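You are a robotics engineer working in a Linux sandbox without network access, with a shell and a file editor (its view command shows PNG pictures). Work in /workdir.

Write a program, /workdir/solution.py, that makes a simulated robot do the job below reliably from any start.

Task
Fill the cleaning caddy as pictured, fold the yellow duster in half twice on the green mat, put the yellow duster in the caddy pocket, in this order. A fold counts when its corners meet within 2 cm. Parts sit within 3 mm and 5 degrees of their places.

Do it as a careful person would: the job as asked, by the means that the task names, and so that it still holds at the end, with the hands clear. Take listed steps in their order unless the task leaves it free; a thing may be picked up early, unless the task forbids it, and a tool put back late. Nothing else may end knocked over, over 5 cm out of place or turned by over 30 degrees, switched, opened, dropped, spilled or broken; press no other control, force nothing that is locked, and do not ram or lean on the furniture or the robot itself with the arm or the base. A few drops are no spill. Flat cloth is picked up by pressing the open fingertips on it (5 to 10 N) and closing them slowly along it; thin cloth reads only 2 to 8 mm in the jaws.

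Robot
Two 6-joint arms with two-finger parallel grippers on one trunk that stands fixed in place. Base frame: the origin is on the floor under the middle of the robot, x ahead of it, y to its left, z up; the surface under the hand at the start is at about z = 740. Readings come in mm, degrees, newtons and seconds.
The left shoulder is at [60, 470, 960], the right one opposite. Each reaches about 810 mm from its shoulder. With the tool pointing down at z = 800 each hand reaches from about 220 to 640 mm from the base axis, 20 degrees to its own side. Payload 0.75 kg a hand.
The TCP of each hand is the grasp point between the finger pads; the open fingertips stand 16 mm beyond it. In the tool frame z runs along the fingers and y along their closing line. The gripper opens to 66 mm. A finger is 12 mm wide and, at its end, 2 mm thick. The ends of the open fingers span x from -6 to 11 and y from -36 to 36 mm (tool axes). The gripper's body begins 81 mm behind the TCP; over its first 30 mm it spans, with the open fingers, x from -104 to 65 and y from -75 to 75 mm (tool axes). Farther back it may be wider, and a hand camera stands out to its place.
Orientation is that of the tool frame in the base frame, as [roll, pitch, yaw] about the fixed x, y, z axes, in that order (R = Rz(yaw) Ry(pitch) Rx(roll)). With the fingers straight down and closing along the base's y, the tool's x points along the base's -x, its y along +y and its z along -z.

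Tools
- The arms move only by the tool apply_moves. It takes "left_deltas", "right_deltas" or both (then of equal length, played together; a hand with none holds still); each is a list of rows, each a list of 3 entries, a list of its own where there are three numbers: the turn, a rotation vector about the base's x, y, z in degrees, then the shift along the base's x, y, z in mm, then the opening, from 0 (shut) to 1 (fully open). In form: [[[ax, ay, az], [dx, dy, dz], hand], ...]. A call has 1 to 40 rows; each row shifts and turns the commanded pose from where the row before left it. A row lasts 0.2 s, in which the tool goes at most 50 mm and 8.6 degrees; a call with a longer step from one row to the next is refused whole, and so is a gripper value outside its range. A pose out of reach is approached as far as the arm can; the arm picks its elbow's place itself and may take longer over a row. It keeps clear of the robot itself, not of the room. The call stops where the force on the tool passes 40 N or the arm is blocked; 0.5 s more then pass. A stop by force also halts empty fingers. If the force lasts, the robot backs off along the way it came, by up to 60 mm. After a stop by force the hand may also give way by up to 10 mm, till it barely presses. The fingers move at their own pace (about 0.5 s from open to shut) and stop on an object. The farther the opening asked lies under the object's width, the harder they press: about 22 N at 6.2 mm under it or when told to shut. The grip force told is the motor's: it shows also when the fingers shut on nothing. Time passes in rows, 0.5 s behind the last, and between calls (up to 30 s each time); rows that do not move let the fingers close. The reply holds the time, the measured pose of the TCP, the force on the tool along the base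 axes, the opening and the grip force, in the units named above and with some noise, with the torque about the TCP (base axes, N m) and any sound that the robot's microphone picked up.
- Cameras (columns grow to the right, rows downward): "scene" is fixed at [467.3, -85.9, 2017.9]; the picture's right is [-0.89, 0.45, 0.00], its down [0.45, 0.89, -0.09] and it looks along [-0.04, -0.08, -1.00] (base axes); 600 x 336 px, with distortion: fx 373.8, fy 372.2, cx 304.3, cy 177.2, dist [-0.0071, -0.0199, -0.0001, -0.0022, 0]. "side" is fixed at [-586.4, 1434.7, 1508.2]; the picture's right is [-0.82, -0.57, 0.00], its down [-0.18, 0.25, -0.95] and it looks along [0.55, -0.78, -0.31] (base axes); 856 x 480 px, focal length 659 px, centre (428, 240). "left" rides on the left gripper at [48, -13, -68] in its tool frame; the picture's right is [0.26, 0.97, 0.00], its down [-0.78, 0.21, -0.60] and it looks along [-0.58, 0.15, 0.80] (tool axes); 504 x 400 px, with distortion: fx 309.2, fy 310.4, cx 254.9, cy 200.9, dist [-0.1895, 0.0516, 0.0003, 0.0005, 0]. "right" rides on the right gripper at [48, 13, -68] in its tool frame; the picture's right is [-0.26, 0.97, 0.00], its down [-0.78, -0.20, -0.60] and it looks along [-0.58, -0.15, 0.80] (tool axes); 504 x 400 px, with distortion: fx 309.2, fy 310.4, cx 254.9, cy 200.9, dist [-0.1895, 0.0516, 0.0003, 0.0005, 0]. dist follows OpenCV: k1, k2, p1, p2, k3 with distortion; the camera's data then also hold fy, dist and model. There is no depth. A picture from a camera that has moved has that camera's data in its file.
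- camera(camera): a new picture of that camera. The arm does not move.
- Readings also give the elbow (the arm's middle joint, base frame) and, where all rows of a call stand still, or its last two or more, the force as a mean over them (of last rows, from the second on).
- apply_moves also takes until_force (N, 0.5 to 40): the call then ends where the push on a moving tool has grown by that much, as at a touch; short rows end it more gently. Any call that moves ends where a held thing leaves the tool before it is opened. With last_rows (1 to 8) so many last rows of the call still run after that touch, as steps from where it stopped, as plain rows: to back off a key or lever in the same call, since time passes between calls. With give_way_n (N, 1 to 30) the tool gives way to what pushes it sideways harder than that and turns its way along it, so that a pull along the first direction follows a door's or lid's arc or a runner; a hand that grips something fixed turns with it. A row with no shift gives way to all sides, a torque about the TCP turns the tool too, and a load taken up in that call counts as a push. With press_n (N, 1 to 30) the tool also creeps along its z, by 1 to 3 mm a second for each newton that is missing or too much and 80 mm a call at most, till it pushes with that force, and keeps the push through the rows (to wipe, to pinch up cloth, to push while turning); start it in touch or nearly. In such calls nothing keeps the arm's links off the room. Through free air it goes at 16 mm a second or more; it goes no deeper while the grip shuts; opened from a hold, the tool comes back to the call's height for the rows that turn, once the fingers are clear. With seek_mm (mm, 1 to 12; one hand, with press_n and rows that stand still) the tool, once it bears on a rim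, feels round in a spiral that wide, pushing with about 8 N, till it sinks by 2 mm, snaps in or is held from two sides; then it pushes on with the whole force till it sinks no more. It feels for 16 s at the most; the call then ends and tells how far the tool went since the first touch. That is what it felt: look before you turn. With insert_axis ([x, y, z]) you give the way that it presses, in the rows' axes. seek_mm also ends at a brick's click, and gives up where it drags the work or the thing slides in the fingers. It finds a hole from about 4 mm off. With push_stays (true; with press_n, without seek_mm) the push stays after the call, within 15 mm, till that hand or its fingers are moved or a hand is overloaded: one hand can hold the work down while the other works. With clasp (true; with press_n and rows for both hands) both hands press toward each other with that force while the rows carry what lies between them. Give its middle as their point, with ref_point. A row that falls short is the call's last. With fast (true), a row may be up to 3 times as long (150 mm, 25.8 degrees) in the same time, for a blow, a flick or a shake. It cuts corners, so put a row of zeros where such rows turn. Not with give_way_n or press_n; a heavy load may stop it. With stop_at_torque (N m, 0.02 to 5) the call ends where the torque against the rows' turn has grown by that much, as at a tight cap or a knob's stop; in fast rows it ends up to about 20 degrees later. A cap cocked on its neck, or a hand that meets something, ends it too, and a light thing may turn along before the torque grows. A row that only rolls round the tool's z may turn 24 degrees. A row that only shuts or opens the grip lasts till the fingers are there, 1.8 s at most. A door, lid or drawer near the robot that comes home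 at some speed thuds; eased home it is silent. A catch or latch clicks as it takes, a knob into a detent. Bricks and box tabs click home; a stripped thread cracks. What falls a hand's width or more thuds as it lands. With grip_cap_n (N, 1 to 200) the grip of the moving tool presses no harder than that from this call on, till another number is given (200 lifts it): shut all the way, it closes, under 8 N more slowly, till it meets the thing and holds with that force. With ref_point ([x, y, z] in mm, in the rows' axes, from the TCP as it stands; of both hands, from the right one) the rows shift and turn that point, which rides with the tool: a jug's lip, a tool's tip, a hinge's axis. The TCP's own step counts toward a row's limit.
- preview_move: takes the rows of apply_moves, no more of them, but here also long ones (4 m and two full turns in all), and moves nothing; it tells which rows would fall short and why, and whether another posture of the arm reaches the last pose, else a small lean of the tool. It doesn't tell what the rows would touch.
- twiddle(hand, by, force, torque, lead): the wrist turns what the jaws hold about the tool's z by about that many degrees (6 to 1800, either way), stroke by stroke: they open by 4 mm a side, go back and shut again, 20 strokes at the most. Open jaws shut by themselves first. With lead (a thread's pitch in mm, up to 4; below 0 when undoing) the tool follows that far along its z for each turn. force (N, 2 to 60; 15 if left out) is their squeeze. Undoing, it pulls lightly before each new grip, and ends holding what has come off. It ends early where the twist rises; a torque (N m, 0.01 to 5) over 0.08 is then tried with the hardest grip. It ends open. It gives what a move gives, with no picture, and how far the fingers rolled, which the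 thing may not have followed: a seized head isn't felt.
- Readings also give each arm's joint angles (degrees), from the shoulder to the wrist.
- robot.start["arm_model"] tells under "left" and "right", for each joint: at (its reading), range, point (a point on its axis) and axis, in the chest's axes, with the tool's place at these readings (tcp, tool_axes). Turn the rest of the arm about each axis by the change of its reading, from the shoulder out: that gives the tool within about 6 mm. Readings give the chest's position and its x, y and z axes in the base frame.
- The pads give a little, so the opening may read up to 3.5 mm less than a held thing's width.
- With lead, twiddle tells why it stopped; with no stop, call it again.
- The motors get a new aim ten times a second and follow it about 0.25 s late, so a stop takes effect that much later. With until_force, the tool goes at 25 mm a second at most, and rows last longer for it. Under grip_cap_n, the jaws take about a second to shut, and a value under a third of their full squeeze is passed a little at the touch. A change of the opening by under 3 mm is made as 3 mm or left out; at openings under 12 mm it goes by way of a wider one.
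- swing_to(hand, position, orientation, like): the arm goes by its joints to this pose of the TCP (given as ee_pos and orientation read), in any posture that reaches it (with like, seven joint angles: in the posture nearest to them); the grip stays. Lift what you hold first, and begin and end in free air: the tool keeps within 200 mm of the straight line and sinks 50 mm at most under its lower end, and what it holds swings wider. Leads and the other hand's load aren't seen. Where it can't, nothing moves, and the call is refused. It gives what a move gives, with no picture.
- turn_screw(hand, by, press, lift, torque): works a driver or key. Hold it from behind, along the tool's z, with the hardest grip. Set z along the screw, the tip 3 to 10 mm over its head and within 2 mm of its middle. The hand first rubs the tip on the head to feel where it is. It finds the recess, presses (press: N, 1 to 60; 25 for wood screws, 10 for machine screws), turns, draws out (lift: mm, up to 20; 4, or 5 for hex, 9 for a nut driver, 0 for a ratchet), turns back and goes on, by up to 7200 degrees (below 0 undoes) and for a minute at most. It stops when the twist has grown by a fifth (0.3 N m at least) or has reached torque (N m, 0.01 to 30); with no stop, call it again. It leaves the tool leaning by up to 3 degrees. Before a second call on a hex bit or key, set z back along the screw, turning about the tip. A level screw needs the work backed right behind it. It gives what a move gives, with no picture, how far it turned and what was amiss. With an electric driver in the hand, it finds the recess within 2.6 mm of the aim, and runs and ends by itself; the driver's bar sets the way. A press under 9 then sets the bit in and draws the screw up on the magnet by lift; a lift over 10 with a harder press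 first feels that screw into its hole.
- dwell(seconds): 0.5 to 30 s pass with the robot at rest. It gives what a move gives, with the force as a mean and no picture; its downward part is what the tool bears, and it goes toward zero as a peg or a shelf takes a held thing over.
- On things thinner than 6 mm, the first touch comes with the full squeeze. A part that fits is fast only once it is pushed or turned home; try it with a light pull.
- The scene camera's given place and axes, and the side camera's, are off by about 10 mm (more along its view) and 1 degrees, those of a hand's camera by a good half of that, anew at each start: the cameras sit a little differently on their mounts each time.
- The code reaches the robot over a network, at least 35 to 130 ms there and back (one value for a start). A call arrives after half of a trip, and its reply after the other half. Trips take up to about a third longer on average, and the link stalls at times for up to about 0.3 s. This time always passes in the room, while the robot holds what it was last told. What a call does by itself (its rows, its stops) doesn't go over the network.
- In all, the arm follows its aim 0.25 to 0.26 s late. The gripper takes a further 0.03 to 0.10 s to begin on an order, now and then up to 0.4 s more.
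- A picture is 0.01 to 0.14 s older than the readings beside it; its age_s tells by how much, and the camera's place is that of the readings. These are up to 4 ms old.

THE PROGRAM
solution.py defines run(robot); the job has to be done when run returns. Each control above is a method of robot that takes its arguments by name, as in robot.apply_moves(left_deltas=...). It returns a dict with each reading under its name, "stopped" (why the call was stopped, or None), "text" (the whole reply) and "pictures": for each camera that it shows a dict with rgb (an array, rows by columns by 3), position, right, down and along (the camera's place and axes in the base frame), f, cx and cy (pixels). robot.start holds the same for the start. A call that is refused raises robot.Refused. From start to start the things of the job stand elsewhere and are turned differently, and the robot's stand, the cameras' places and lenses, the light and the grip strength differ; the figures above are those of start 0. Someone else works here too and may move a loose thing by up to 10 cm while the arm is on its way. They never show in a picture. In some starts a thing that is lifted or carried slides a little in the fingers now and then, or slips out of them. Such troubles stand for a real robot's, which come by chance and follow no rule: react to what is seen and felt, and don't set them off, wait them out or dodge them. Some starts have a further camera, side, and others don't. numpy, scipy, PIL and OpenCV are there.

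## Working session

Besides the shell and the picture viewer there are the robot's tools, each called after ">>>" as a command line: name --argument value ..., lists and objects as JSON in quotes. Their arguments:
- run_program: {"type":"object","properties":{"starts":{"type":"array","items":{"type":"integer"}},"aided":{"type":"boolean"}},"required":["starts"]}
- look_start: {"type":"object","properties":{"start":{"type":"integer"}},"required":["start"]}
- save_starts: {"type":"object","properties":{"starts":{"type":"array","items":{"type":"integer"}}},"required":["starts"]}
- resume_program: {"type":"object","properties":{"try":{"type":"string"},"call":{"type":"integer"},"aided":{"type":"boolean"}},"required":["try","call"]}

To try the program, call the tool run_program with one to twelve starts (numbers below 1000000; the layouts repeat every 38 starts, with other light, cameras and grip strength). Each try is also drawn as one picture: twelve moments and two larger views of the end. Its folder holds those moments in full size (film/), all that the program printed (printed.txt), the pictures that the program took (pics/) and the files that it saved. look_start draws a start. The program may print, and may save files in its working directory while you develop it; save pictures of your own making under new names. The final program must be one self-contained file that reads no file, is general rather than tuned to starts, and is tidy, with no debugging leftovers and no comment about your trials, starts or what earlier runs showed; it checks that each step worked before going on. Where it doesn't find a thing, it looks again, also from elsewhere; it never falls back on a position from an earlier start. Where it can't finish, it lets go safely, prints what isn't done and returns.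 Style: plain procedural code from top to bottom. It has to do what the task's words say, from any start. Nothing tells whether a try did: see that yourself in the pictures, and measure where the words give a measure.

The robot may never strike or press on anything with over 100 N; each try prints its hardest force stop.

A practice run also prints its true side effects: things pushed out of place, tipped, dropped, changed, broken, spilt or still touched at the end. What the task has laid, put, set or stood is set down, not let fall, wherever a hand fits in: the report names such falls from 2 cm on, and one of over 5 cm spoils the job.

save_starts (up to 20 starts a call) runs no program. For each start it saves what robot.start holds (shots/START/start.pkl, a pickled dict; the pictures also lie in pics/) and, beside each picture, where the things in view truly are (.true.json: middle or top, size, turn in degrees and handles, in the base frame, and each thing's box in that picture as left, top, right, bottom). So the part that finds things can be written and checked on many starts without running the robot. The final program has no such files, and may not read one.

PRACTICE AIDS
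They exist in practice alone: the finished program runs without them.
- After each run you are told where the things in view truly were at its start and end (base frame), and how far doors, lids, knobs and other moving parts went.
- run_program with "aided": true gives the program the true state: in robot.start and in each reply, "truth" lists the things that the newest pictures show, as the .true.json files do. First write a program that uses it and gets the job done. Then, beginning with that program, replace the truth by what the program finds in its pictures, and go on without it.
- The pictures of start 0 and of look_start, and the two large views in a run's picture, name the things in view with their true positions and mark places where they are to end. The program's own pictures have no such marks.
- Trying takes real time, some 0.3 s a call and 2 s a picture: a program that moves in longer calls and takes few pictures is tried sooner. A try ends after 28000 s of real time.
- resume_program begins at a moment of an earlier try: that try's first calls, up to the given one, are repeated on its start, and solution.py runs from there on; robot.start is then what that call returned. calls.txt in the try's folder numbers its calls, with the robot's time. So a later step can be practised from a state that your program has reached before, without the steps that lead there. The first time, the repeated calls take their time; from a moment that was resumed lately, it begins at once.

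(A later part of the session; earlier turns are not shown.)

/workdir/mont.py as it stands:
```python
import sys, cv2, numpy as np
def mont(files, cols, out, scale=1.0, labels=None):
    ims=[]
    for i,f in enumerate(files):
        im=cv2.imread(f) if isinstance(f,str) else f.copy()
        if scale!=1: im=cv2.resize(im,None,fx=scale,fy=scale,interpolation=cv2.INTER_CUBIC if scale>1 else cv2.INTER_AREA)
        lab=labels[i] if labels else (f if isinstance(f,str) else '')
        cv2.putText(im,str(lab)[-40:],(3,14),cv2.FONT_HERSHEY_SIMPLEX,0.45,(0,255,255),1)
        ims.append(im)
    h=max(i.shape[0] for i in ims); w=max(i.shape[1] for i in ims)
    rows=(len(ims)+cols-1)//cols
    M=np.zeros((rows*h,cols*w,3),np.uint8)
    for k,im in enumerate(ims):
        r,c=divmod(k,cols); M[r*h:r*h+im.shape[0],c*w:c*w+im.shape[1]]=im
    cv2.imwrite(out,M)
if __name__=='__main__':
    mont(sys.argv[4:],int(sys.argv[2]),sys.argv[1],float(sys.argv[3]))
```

View /workdir/v/m1.png

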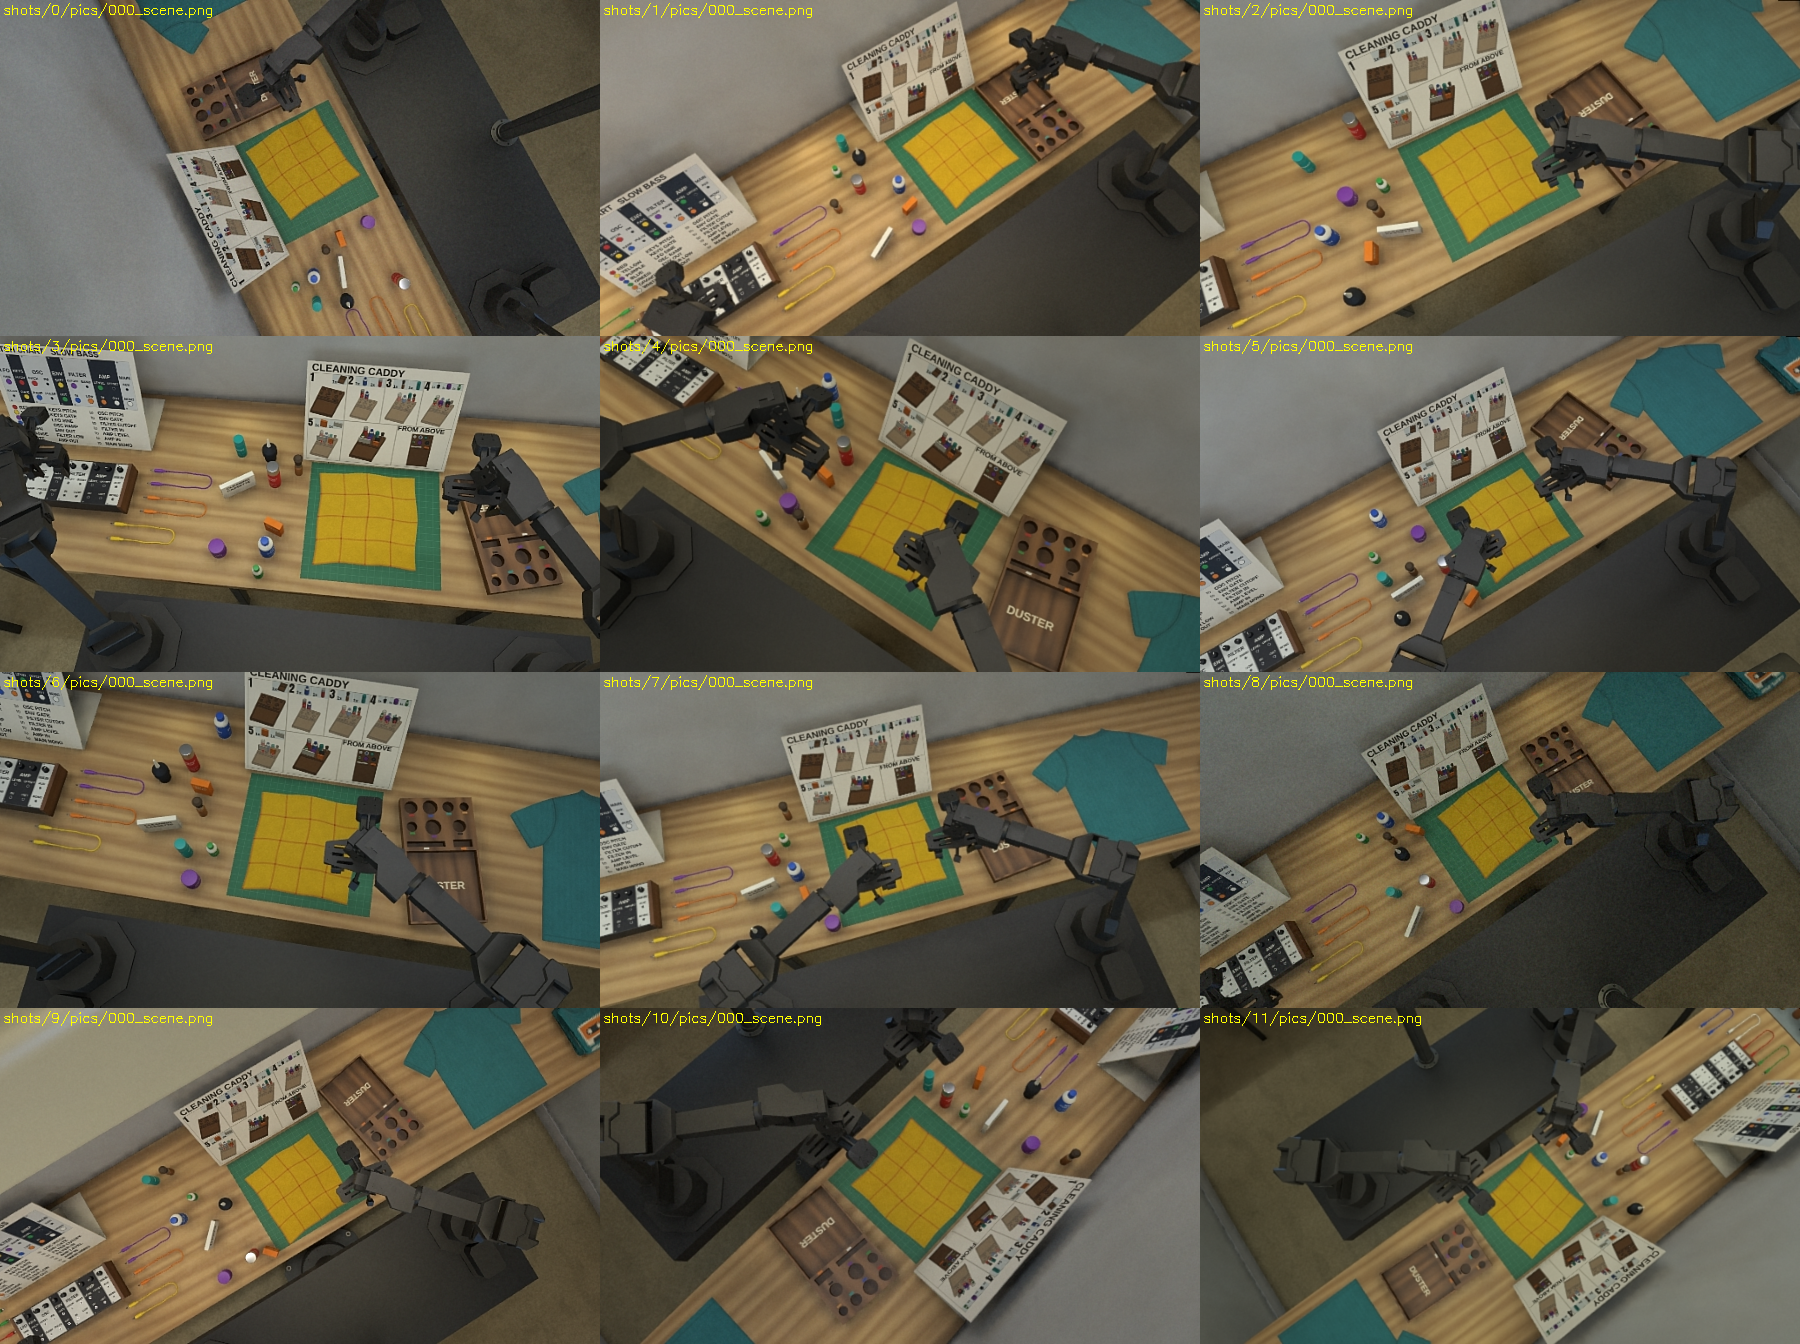

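View /workdir/v/m2.png

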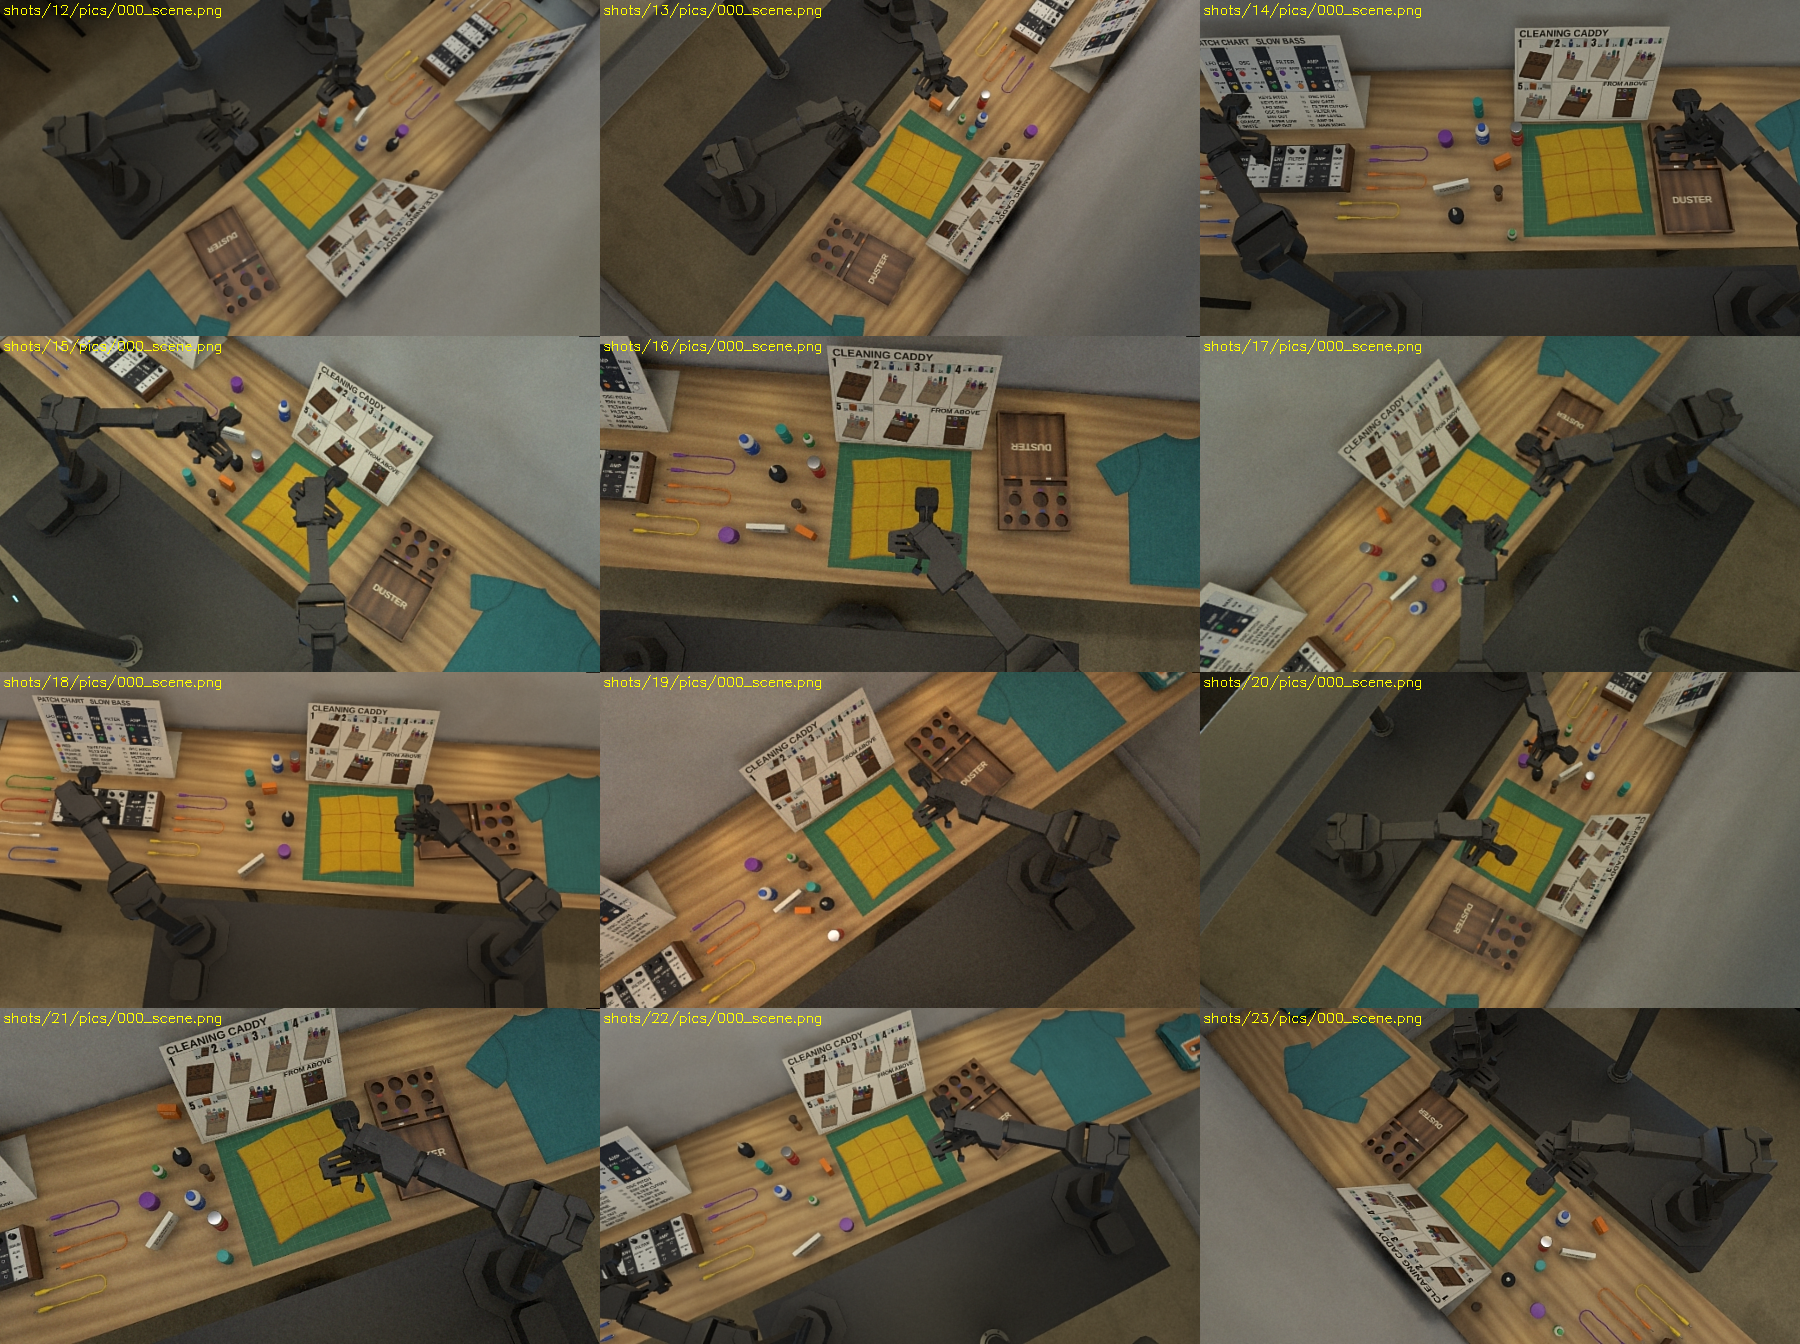

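View /workdir/v/m3.png

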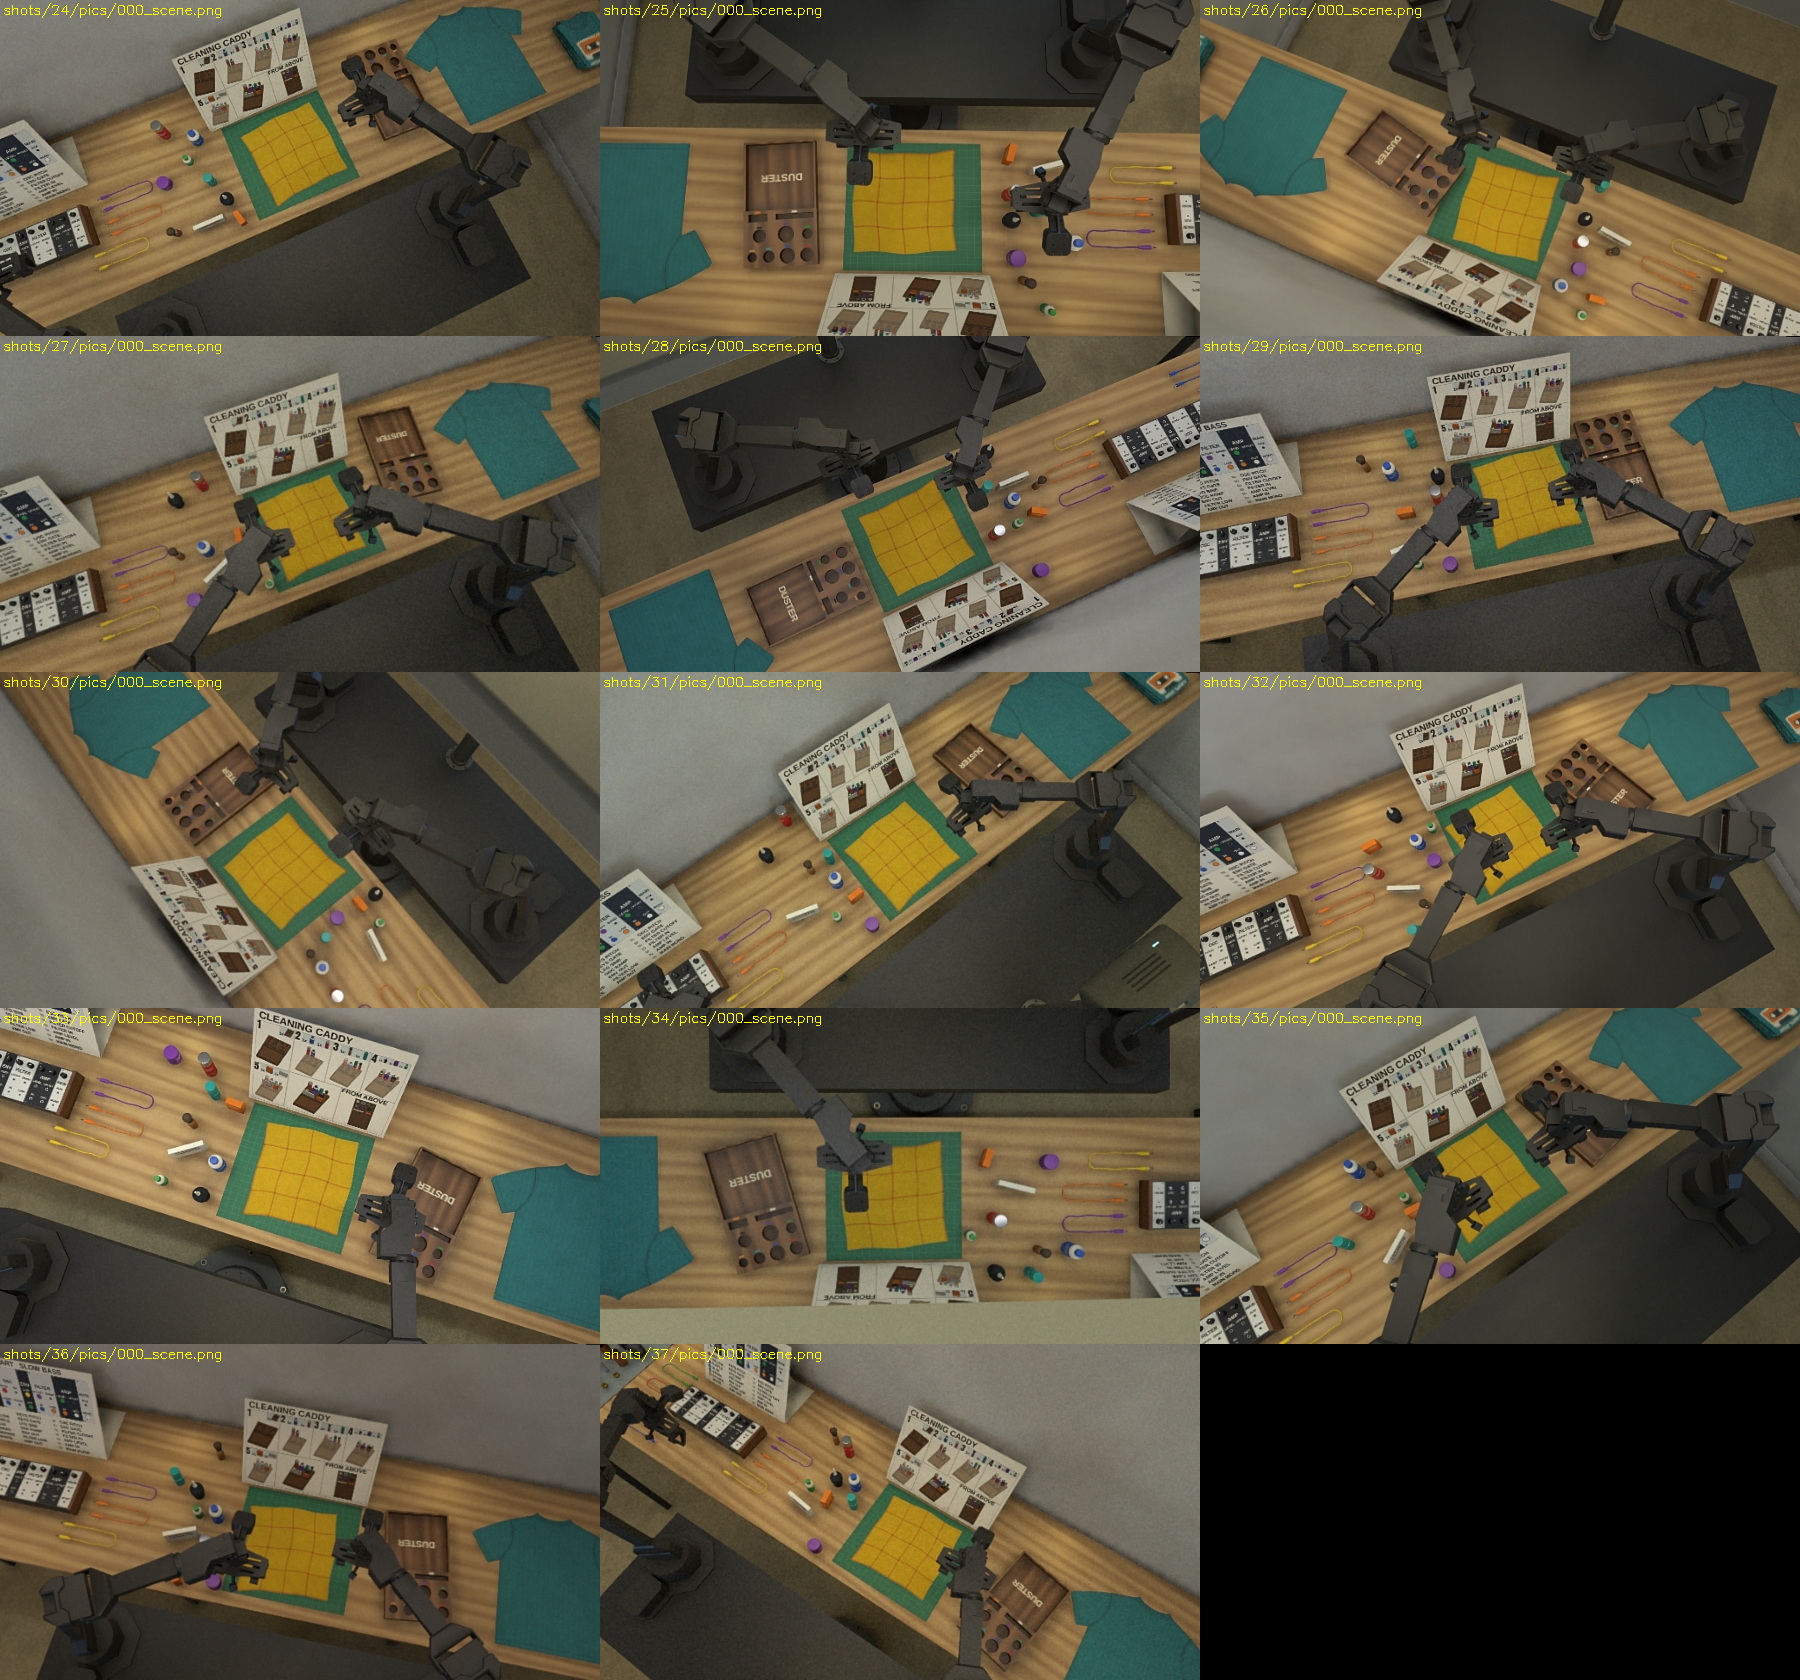

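```bash
cd /workdir; python3 - <<'E'
import json,pickle
names=['contact spray can','key polish bottle','swab tube','key brush','head cleaner bottle','fader grease pot','dust blower','cleaning cassette box','screen wipes pack']
sz={n:set() for n in names}
alln=set()
for s in range(38):
    st=pickle.load(open(f'shots/{s}/start.pkl','rb'))
    d={}
    for c in st['pictures']:
        for t in json.load(open(f'shots/{s}/pics/000_{c}.true.json'))['things']:
            d[t['name']]=t; alln.add(t['name'])
    print(s,' '.join('%s(%d,%d%s)'%(n.split()[1][:3],d[n]['centre'][0],d[n]['centre'][1],(',%d'%d[n]['yaw'] if n in names[-2:] else '')) if n in d else '--' for n in names))
    for n in names:
        if n in d: sz[n].add(tuple(d[n]['size']))
print(sz); print(alln)
E
```

```text
0 spr(306,272) pol(548,134) tub(579,216) bru(475,73) cle(617,140) gre(309,60) blo(489,254) cas(459,160,-109) wip(415,66,-98)
1 spr(535,214) pol(466,107) tub(693,181) bru(515,309) cle(622,248) gre(319,132) blo(622,160) cas(337,254,-65) wip(390,117,102)
2 spr(777,230) pol(531,404) tub(747,389) bru(536,268) cle(593,230) gre(611,324) blo(357,399) cas(460,236,-110) wip(439,324,158)
3 spr(559,207) pol(347,202) tub(651,319) bru(601,141) cle(280,218) gre(336,336) blo(642,230) cas(528,308,-57) wip(411,190,-113)
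4 spr(547,263) pol(698,427) tub(631,353) bru(330,244) cle(282,333) gre(353,305) blo(612,463) cas(405,398,-111) wip(467,275,78)
5 spr(420,198) pol(664,300) tub(479,371) bru(462,289) cle(560,368) gre(559,217) blo(349,382) cas(419,324,-88) wip(295,180,116)
6 spr(631,370) pol(752,305) tub(378,331) bru(497,314) cle(391,260) gre(303,300) blo(585,444) cas(437,412,-73) wip(563,325,84)
7 spr(543,362) pol(475,301) tub(368,369) bru(684,293) cle(593,316) gre(294,228) blo(317,438) cas(452,413,-81) wip(392,285,8)
8 spr(411,274) pol(676,283) tub(443,385) bru(607,301) cle(668,382) gre(291,241) blo(542,297) cas(327,380,-53) wip(591,217,42)
9 spr(321,179) pol(556,334) tub(721,346) bru(720,283) cle(601,258) gre(306,303) blo(519,171) cas(453,266,-44) wip(298,122,-138)
10 spr(368,250) pol(639,492) tub(292,253) bru(758,355) cle(435,260) gre(651,317) blo(539,456) cas(513,307,-86) wip(394,375,-65)
11 spr(575,387) pol(476,287) tub(619,216) bru(560,328) cle(396,212) gre(283,360) blo(697,273) cas(365,361,-58) wip(332,230,103)
12 spr(317,220) pol(495,256) tub(379,246) bru(718,295) cle(291,109) gre(570,417) blo(582,340) cas(410,349,-80) wip(350,369,-87)
13 spr(501,388) pol(542,319) tub(539,250) bru(678,272) cle(477,281) gre(721,402) blo(322,346) cas(415,317,-89) wip(359,270,-178)
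14 spr(581,119) pol(589,223) tub(678,237) bru(399,177) cle(281,139) gre(583,336) blo(336,296) cas(423,312,-78) wip(502,164,-63)
15 spr(483,131) pol(694,194) tub(296,270) bru(295,156) cle(586,341) gre(679,410) blo(438,189) cas(509,281,-68) wip(363,163,-84)
16 spr(596,102) pol(652,298) tub(688,204) bru(485,140) cle(680,138) gre(395,326) blo(574,210) cas(422,219,-88) wip(417,117,65)
17 spr(656,348) pol(410,385) tub(553,376) bru(518,192) cle(359,232) gre(408,293) blo(488,253) cas(484,366,-96) wip(717,239,-22)
18 spr(699,208) pol(694,272) tub(631,362) bru(514,349) cle(459,350) gre(371,222) blo(486,218) cas(311,327,-48) wip(600,292,99)
19 spr(281,149) pol(514,255) tub(446,125) bru(517,108) cle(569,129) gre(626,246) blo(378,120) cas(456,211,-86) wip(404,190,-125)
20 spr(564,238) pol(525,363) tub(696,285) bru(466,152) cle(393,396) gre(308,193) blo(383,169) cas(487,240,-116) wip(308,269,86)
21 spr(410,150) pol(485,193) tub(319,159) bru(543,143) cle(592,263) gre(524,309) blo(610,194) cas(434,292,-50) wip(748,195,-109)
22 spr(596,337) pol(492,408) tub(599,433) bru(703,279) cle(428,326) gre(308,259) blo(685,468) cas(297,394,-74) wip(517,243,-168)
23 spr(428,225) pol(324,210) tub(487,259) bru(703,208) cle(582,425) gre(584,343) blo(584,219) cas(376,317,-55) wip(255,311,-109)
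24 spr(695,291) pol(628,195) tub(468,201) bru(349,369) cle(567,247) gre(524,349) blo(386,174) cas(334,254,-90) wip(310,158,12)
25 spr(427,279) pol(557,435) tub(473,352) bru(659,313) cle(732,371) gre(599,293) blo(498,279) cas(350,383,-75) wip(316,279,-15)
26 spr(479,185) pol(625,175) tub(284,190) bru(468,290) cle(682,268) gre(555,213) blo(404,176) cas(421,279,-97) wip(621,293,95)
27 spr(714,220) pol(489,269) tub(367,165) bru(504,357) cle(311,119) gre(351,348) blo(685,316) cas(408,251,-64) wip(488,160,-6)
28 spr(555,246) pol(480,340) tub(410,280) bru(463,444) cle(553,327) gre(717,328) blo(301,338) cas(421,370,-91) wip(546,400,59)
29 spr(521,173) pol(636,304) tub(735,222) bru(678,382) cle(327,267) gre(306,173) blo(591,160) cas(381,286,-79) wip(493,278,-91)
30 spr(579,319) pol(561,231) tub(497,171) bru(564,179) cle(337,241) gre(430,146) blo(290,165) cas(391,285,-104) wip(347,158,89)
31 spr(779,224) pol(489,215) tub(568,187) bru(575,259) cle(391,282) gre(303,208) blo(703,348) cas(464,359,-106) wip(409,194,-88)
32 spr(512,405) pol(549,244) tub(291,359) bru(348,298) cle(578,183) gre(471,219) blo(670,279) cas(423,338,-114) wip(601,388,96)
33 spr(741,209) pol(474,91) tub(673,172) bru(567,203) cle(380,232) gre(749,330) blo(374,106) cas(488,186,-57) wip(655,98,-92)
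34 spr(524,141) pol(614,357) tub(679,246) bru(614,268) cle(569,74) gre(367,297) blo(672,144) cas(434,195,-104) wip(356,118,-18)
35 spr(571,366) pol(707,328) tub(522,458) bru(667,275) cle(543,247) gre(292,258) blo(332,388) cas(427,340,-60) wip(492,244,-95)
36 spr(399,269) pol(505,273) tub(605,431) bru(722,322) cle(503,335) gre(296,228) blo(573,356) cas(421,363,-67) wip(290,344,-147)
37 spr(708,297) pol(604,195) tub(537,158) bru(723,369) cle(511,328) gre(339,176) blo(584,261) cas(435,308,-98) wip(500,243,11)
{'contact spray can': {(35.0, 35.0, 105.0)}, 'key polish bottle': {(40.0, 40.0, 96.0)}, 'swab tube': {(30.0, 30.0, 85.0)}, 'key brush': {(27.0, 27.0, 92.0)}, 'head cleaner bottle': {(27.0, 27.0, 70.0)}, 'fader grease pot': {(43.0, 43.0, 46.0)}, 'dust blower': {(44.0, 44.0, 108.0)}, 'cleaning cassette box': {(102.0, 14.0, 66.0)}, 'screen wipes pack': {(50.0, 20.0, 60.0)}}
{'caddy pocket', 'swab tube', 'cleaning caddy', 'key brush', 'cleaning cassette box', 'contact spray can', 'fader grease pot', 'yellow patch lead', 'dust blower', 'yellow duster', 'caddy leaflet', 'green mat', 'screen wipes pack', 'purple patch lead', 'yellow patch plug', 'orange patch lead', 'modular synth', 'head cleaner bottle', 'orange patch plug', 'key polish bottle'}
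```

```bash
cd /workdir; cat > solution.py <<'E'
import numpy as np, time
from scipy.spatial.transform import Rotation as Rot
def tool(az, tilt):
    # fingers lean outward along azimuth az by tilt degrees
    return Rot.from_euler('z',az,degrees=True)*Rot.from_euler('y',180-tilt,degrees=True)
def run(robot):
    last=robot.start
    cmd={h:[np.array(last[h+'_ee_pos']),Rot.from_euler('xyz',last[h+'_orientation'],degrees=True)] for h in('left','right')}
    def go(h,p,R,o=1.0):
        p=np.array(p,float)
        d=p-cmd[h][0]; rv=(R*cmd[h][1].inv()).as_rotvec(degrees=True)
        n=int(max(1,np.ceil(np.linalg.norm(d)/35),np.ceil(np.linalg.norm(rv)/7)))
        t=time.time()
        r=robot.apply_moves(**{h+'_deltas':[[list(rv/n),list(d/n),o]]*n})
        cmd[h]=[p,R]
        print(h,p,np.round(R.as_euler('xyz',degrees=True),1),'->',r[h+'_ee_pos'],r[h+'_orientation'],r[h+'_joint angles'],r[h+'_wrist_force'],r['stopped'],list(r['pictures']),'clock',r['clock'],'real',round(time.time()-t,1))
        return r
    print(last.keys()); print(last.get('truth'))
    r=go('right',[450,-529,960],tool(0,-10))
    print(r['text'])
    robot.camera(camera='right')
    go('right',[540,-529,880],tool(0,-25)); robot.camera(camera='right')
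    go('right',[400,-529,880],tool(0,-25)); robot.camera(camera='right')
    go('right',[500,-250,1000],tool(0,0))
    go('right',[560,-270,980],tool(0,15)); robot.camera(camera='right')
    go('right',[560,-170,980],tool(0,15)); robot.camera(camera='right')
    go('right',[560,-70,980],tool(0,15)); robot.camera(camera='right')
    go('right',[400,-400,1000],tool(0,0))
    go('left',[380,400,1000],tool(0,0))
    go('left',[380,170,980],tool(0,0)); robot.camera(camera='left')
    go('left',[400,350,900],tool(-60,30)); robot.camera(camera='left')
    go('left',[480,200,920],tool(-30,20)); robot.camera(camera='left')
    go('left',[280,200,920],tool(-30,0)); r=robot.camera(camera='left')
    print(r.keys(), r['text'])
E
```

```text
(no output)
```

>>> run_program --starts '[0]' --aided true

```text
start 0: the program ran to its end; ended at 25 s after 23 calls; force stops 0; side effects: none; picture: runs/003_start0/film.png
truly, at the start (base frame, mm): cleaning caddy middle [496.0, -529.0, 753.0], turned -92.0 degrees; contact spray can middle [306.0, 272.0, 792.0], turned -56.0 degrees; key polish bottle middle [548.0, 134.0, 788.0], turned 142.0 degrees; swab tube middle [579.0, 216.0, 782.0], turned -48.0 degrees; key brush middle [475.0, 73.0, 786.0], turned -59.0 degrees; head cleaner bottle middle [617.0, 140.0, 775.0], turned -5.0 degrees; fader grease pot middle [309.0, 60.0, 763.0], turned -157.0 degrees; dust blower middle [489.0, 254.0, 794.0], turned -165.0 degrees; cleaning cassette box middle [459.0, 160.0, 773.0], turned -109.0 degrees; screen wipes pack middle [415.0, 66.0, 770.0], turned -98.0 degrees; yellow duster middle [414.0, -217.0, 743.0], its own corners [[252.0, -90.0, 743.0], [285.0, -369.0, 744.0], [567.0, -340.0, 743.0], [534.0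, -61.0, 743.0]], 100% lying open; green mat top [410.0, -185.0, 742.0], turned -90.0 degrees; caddy pocket top [423.0, -527.0, 746.0], turned -92.0 degrees; modular synth middle [440.0, 705.0, 772.0], turned -90.0 degrees; yellow patch plug middle [337.0, 534.0, 745.0], turned -176.0 degrees; yellow patch plug middle [293.0, 534.0, 745.0], turned -177.0 degrees
truly, at the end (base frame, mm): cleaning caddy middle [496.0, -529.0, 753.0], turned -92.0 degrees; contact spray can middle [306.0, 272.0, 792.0], turned -56.0 degrees; key polish bottle middle [548.0, 134.0, 788.0], turned 142.0 degrees; swab tube middle [579.0, 216.0, 782.0], turned -48.0 degrees; key brush middle [475.0, 73.0, 786.0], turned -59.0 degrees; head cleaner bottle middle [617.0, 140.0, 775.0], turned -5.0 degrees; fader grease pot middle [309.0, 60.0, 763.0], turned -157.0 degrees; dust blower middle [489.0, 254.0, 794.0], turned -165.0 degrees; cleaning cassette box middle [459.0, 160.0, 773.0], turned -109.0 degrees; screen wipes pack middle [415.0, 66.0, 770.0], turned -98.0 degrees; yellow duster middle [414.0, -217.0, 743.0], its own corners [[252.0, -90.0, 743.0], [285.0, -369.0, 744.0], [567.0, -340.0, 743.0], [534.0, -61.0, 743.0]], 100% lying open; green mat top [410.0, -185.0, 742.0], turned -90.0 degrees; caddy pocket top [423.0, -527.0, 746.0], turned -92.0 degrees; orange patch lead middle [405.0, 362.0, 742.0]; yellow patch lead middle [315.0, 437.0, 742.0]; purple patch lead middle [495.0, 362.0, 742.0]
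18, -0.01]
right_opening: 66.1
right_grip_force: 0.2
right_joint angles: [-8.0, 15.4, 0.0, 89.8, -1.0, 84.7, -7.5]
right_elbow: [196.0, -489.0, 1233.0]
right joints allow a turn about the tool's z of: [180.0, -160.0]
chest position: [-0.0, -0.2, 960.0]
chest axes: [[1.0, 0.0, 0.0], [0.0, 1.0, 0.0], [0.0, 0.0, 1.0]]
right [ 540. -529.  880.] [180. -25. 180.] -> [537.1, -530.1, 876.6] [179.4, -25.0, -179.9] [-6.3, 50.3, 0.0, 49.0, -2.2, 105.7, -6.4] [-10.8, 1.1, -0.7] None [] clock 3.1 real 1.7
right [ 400. -529.  880.] [180. -25. 180.] -> [399.5, -528.0, 874.7] [179.4, -25.6, -180.0] [-8.1, 23.5, 0.0, 97.9, -2.9, 84.1, -7.1] [7.8, -1.2, -1.2] None [] clock 4.6 real 1.9
right [ 500. -250. 1000.] [180.   0. 180.] -> [497.6, -252.6, 996.4] [-179.8, -0.4, -179.7] [26.4, 27.2, 0.0, 63.4, 0.0, 89.8, 26.1] [-8.0, -3.3, -2.9] None [] clock 7.3 real 3.1
right [ 560. -270.  980.] [180.  15. 180.] -> [559.2, -269.0, 981.3] [179.9, 15.0, 180.0] [24.1, 27.5, 0.0, 67.1, -6.2, 71.7, 25.3] [1.2, 0.2, 3.4] None [] clock 8.5 real 2.3
right [ 560. -170.  980.] [180.  15. 180.] -> [555.5, -170.9, 975.7] [-179.7, 14.6, -179.4] [34.0, 39.6, 0.0, 47.3, -8.3, 81.0, 33.8] [-9.8, -6.4, -3.2] None [] clock 9.8 real 1.6
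right [560. -70. 980.] [180.  15. 180.] -> [557.7, -119.2, 974.8] [-179.6, 14.7, -179.2] [38.2, 56.9, 0.0, 14.8, -9.3, 96.7, 35.4] [-4.8, -4.0, -0.2] None [] clock 10.9 real 1.4
right [ 400. -400. 1000.] [180.   0. 180.] -> [403.6, -450.1, 998.2] [-179.9, -0.1, 179.8] [3.4, -1.6, 0.0, 103.8, 0.0, 77.9, 3.5] [7.1, 1.3, 0.3] None [] clock 14.1 real 3.1
left [ 380.  400. 1000.] [180.   0. 180.] -> [378.2, 403.4, 996.1] [179.6, -1.0, 179.9] [12.0, -4.3, 0.0, 107.4, -0.2, 78.0, 11.8] [-0.9, 0.9, -3.3] None [] clock 16.1 real 2.5
left [380. 170. 980.] [180.   0. 180.] -> [379.2, 170.6, 979.7] [179.2, 0.2, 179.8] [43.5, 16.7, 0.0, 83.0, -0.7, 80.7, 43.4] [-4.9, 4.2, -1.8] None [] clock 18.1 real 2.3
left [400. 350. 900.] [180.  30. 120.] -> [402.3, 350.7, 901.7] [179.2, 30.5, 119.6] [6.4, -0.5, 0.0, 129.0, 39.8, 38.9, -82.6] [0.6, -0.5, 2.5] None [] clock 20.8 real 3.7
left [480. 200. 920.] [-180.   20.  150.] -> [475.2, 200.9, 917.6] [179.6, 19.9, 149.8] [33.6, 18.6, 0.0, 95.0, -2.1, 46.6, 4.6] [-4.8, 3.1, -0.3] None [] clock 22.5 real 1.9
left [280. 200. 920.] [180.   0. 150.] -> [284.1, 201.5, 916.1] [179.0, 0.2, 149.9] [50.7, 4.8, 0.0, 112.7, -1.2, 62.8, 21.2] [3.8, -5.2, -2.5] None [] clock 24.4 real 2.2
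dict_keys(['stopped', 'text', 'taken', 'truth', 'pictures']) taken
```

```bash
cd /workdir; ls -R runs/003_start0 | head -60; cat runs/003_start0/calls.txt | cut -c1-200 | head -30; cut -c1-600 runs/003_start0/printed.txt | head -40
```

```text
runs/003_start0:
calls.txt
film
film.png
pics
printed.txt
solution.py

runs/003_start0/film:
00_0s.png
01_0s.png
02_7s.png
03_7s.png
04_7s.png
05_14s.png
06_14s.png
07_21s.png
08_21s.png
09_21s.png
10_25s.png
11_25s.png

runs/003_start0/pics:
000_left.json
000_left.png
000_right.json
000_right.png
000_scene.json
000_scene.png
000_side.json
000_side.png
002_right.json
002_right.png
004_right.json
004_right.png
006_right.json
006_right.png
010_right.json
010_right.png
012_right.json
012_right.png
014_right.json
014_right.png
019_left.json
019_left.png
022_left.json
022_left.png
024_left.json
024_left.png
026_left.json
026_left.png
1 1.6 s apply_moves
2 1.7 s camera
3 3.1 s apply_moves
4 3.2 s camera
5 4.6 s apply_moves
6 4.7 s camera
7 7.3 s apply_moves
8 8.5 s apply_moves
9 8.6 s camera
10 9.8 s apply_moves
11 9.9 s camera
12 10.9 s apply_moves
13 11.0 s camera
14 14.1 s apply_moves
15 16.1 s apply_moves
16 18.1 s apply_moves
17 18.2 s camera
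18 20.8 s apply_moves
19 20.9 s camera
20 22.5 s apply_moves
21 22.6 s camera
22 24.4 s apply_moves
23 24.5 s camera
dict_keys(['stopped', 'text', 'clock', 'left_ee_pos', 'left_orientation', 'left_wrist_force', 'left_moment', 'left_opening', 'left_grip_force', 'left_joint angles', 'left_elbow', 'right_ee_pos', 'right_orientation', 'right_wrist_force', 'right_moment', 'right_opening', 'right_grip_force', 'right_joint angles', 'right_elbow', 'chest position', 'chest axes', 'truth', 'pictures', 'arm_model'])
[{'name': 'cleaning caddy', 'centre': [496.0, -529.0, 753.0], 'size': [200.0, 347.0, 26.0], 'yaw': -92.0, 'tilt': 0, 'foot_top_z': [740.0, 766.0]}, {'name': 'contact spray can', 'centre': [306.0, 272.0, 792.0], 'size': [35.0, 35.0, 105.0], 'yaw': -56.0, 'tilt': 0, 'foot_top_z': [740.0, 845.0]}, {'name': 'key polish bottle', 'centre': [548.0, 134.0, 788.0], 'size': [40.0, 40.0, 96.0], 'yaw': 142.0, 'tilt': 0, 'foot_top_z': [740.0, 836.0]}, {'name': 'swab tube', 'centre': [579.0, 216.0, 782.0], 'size': [30.0, 30.0, 85.0], 'yaw': -48.0, 'tilt': 0, 'foot_top_z': [740.0, 825.0]}, {'name': 'key brus
right [ 450. -529.  960.] [180. -10. 180.] -> [447.9, -527.7, 957.4] [179.7, -10.0, 179.7] [-8.0, 15.4, 0.0, 89.8, -1.0, 84.7, -7.5] [-5.9, 1.2, -1.5] None [] clock 1.6 real 1.8
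clock: 1.6
left_ee_pos: [393.2, 604.9, 944.8]
left_orientation: [-179.3, -1.7, -179.9]
left_wrist_force: [-3.2, -2.2, -1.6]
left_moment: [0.13, -0.15, 0.02]
left_opening: 66.1
left_grip_force: 0.1
left_joint angles: [-22.1, 5.2, 0.0, 106.0, 0.0, 70.7, -22.0]
left_elbow: [140.1, 502.8, 1252.8]
right_ee_pos: [447.9, -527.7, 957.4]
right_orientation: [179.7, -10.0, 179.7]
right_wrist_force: [-5.9, 1.2, -1.5]
right_moment: [0.01, -0.18, -0.01]
right_opening: 66.1
right_grip_force: 0.2
right_joint angles: [-8.0, 15.4, 0.0, 89.8, -1.0, 84.7, -7.5]
right_elbow: [196.0, -489.0, 1233.0]
right joints allow a turn about the tool's z of: [180.0, -160.0]
chest position: [-0.0, -0.2, 960.0]
chest axes: [[1.0, 0.0, 0.0], [0.0, 1.0, 0.0], [0.0, 0.0, 1.0]]
right [ 540. -529.  880.] [180. -25. 180.] -> [537.1, -530.1, 876.6] [179.4, -25.0, -179.9] [-6.3, 50.3, 0.0, 49.0, -2.2, 105.7, -6.4] [-10.8, 1.1, -0.7] None [] clock 3.1 real 1.7
right [ 400. -529.  880.] [180. -25. 180.] -> [399.5, -528.0, 874.7] [179.4, -25.6, -180.0] [-8.1, 23.5, 0.0, 97.9, -2.9, 84.1, -7.1] [7.8, -1.2, -1.2] None [] clock 4.6 real 1.9
right [ 500. -250. 1000.] [180.   0. 180.] -> [497.6, -252.6, 996.4] [-179.8, -0.4, -179.7] [26.4, 27.2, 0.0, 63.4, 0.0, 89.8, 26.1] [-8.0, -3.3, -2.9] None [] clock 7.3 real 3.1
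right [ 560. -270.  980.] [180.  15. 180.] -> [559.2, -269.0, 981.3] [179.9, 15.0, 180.0] [24.1, 27.5, 0.0, 67.1, -6.2, 71.7, 25.3] [1.2, 0.2, 3.4] None [] clock 8.5 real 2.3
right [ 560. -170.  980.] [180.  15. 180.] -> [555.5, -170.9, 975.7] [-179.7, 14.6, -179.4] [34.0, 39.6, 0.0, 47.3, -8.3, 81.0, 33.8] [-9.8, -6.4, -3.2] None [] clock 9.8 real 1.6
right [560. -70. 980.] [180.  15. 180.] -> [557.7, -119.2, 974.8] [-179.6, 14.7, -179.2] [38.2, 56.9, 0.0, 14.8, -9.3, 96.7, 35.4] [-4.8, -4.0, -0.2] None [] clock 10.9 real 1.4
right [ 400. -400. 1000.] [180.   0. 180.] -> [403.6, -450.1, 998.2] [-179.9, -0.1, 179.8] [3.4, -1.6, 0.0, 103.8, 0.0, 77.9, 3.5] [7.1, 1.3, 0.3] None [] clock 14.1 real 3.1
left [ 380.  400. 1000.] [180.   0. 180.] -> [378.2, 403.4, 996.1] [179.6, -1.0, 179.9] [12.0, -4.3, 0.0, 107.4, -0.2, 78.0, 11.8] [-0.9, 0.9, -3.3] None [] clock 16.1 real 2.5
left [380. 170. 980.] [180.   0. 180.] -> [379.2, 170.6, 979.7] [179.2, 0.2, 179.8] [43.5, 16.7, 0.0, 83.0, -0.7, 80.7, 43.4] [-4.9, 4.2, -1.8] None [] clock 18.1 real 2.3
left [400. 350. 900.] [180.  30. 120.] -> [402.3, 350.7, 901.7] [179.2, 30.5, 119.6] [6.4, -0.5, 0.0, 129.0, 39.8, 38.9, -82.6] [0.6, -0.5, 2.5] None [] clock 20.8 real 3.7
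left [480. 200. 920.] [-180.   20.  150.] -> [475.2, 200.9, 917.6] [179.6, 19.9, 149.8] [33.6, 18.6, 0.0, 95.0, -2.1, 46.6, 4.6] [-4.8, 3.1, -0.3] None [] clock 22.5 real 1.9
left [280. 200. 920.] [180.   0. 150.] -> [284.1, 201.5, 916.1] [179.0, 0.2, 149.9] [50.7, 4.8, 0.0, 112.7, -1.2, 62.8, 21.2] [3.8, -5.2, -2.5] None [] clock 24.4 real 2.2
dict_keys(['stopped', 'text', 'taken', 'truth', 'pictures']) taken
```

```bash
cd /workdir; python3 - <<'E'
import cv2
from mont import mont
P='runs/003_start0/pics/'
ims=[cv2.rotate(cv2.imread(P+f),cv2.ROTATE_180) for f in ['010_right.png','012_right.png','014_right.png']]
mont(ims,2,'v/a.png',2,['10','12','14'])
mont([P+f for f in ['002_right.png','004_right.png','006_right.png','019_left.png','022_left.png','024_left.png']],3,'v/b.png',1.3)
E
```

```text
(no output)
```

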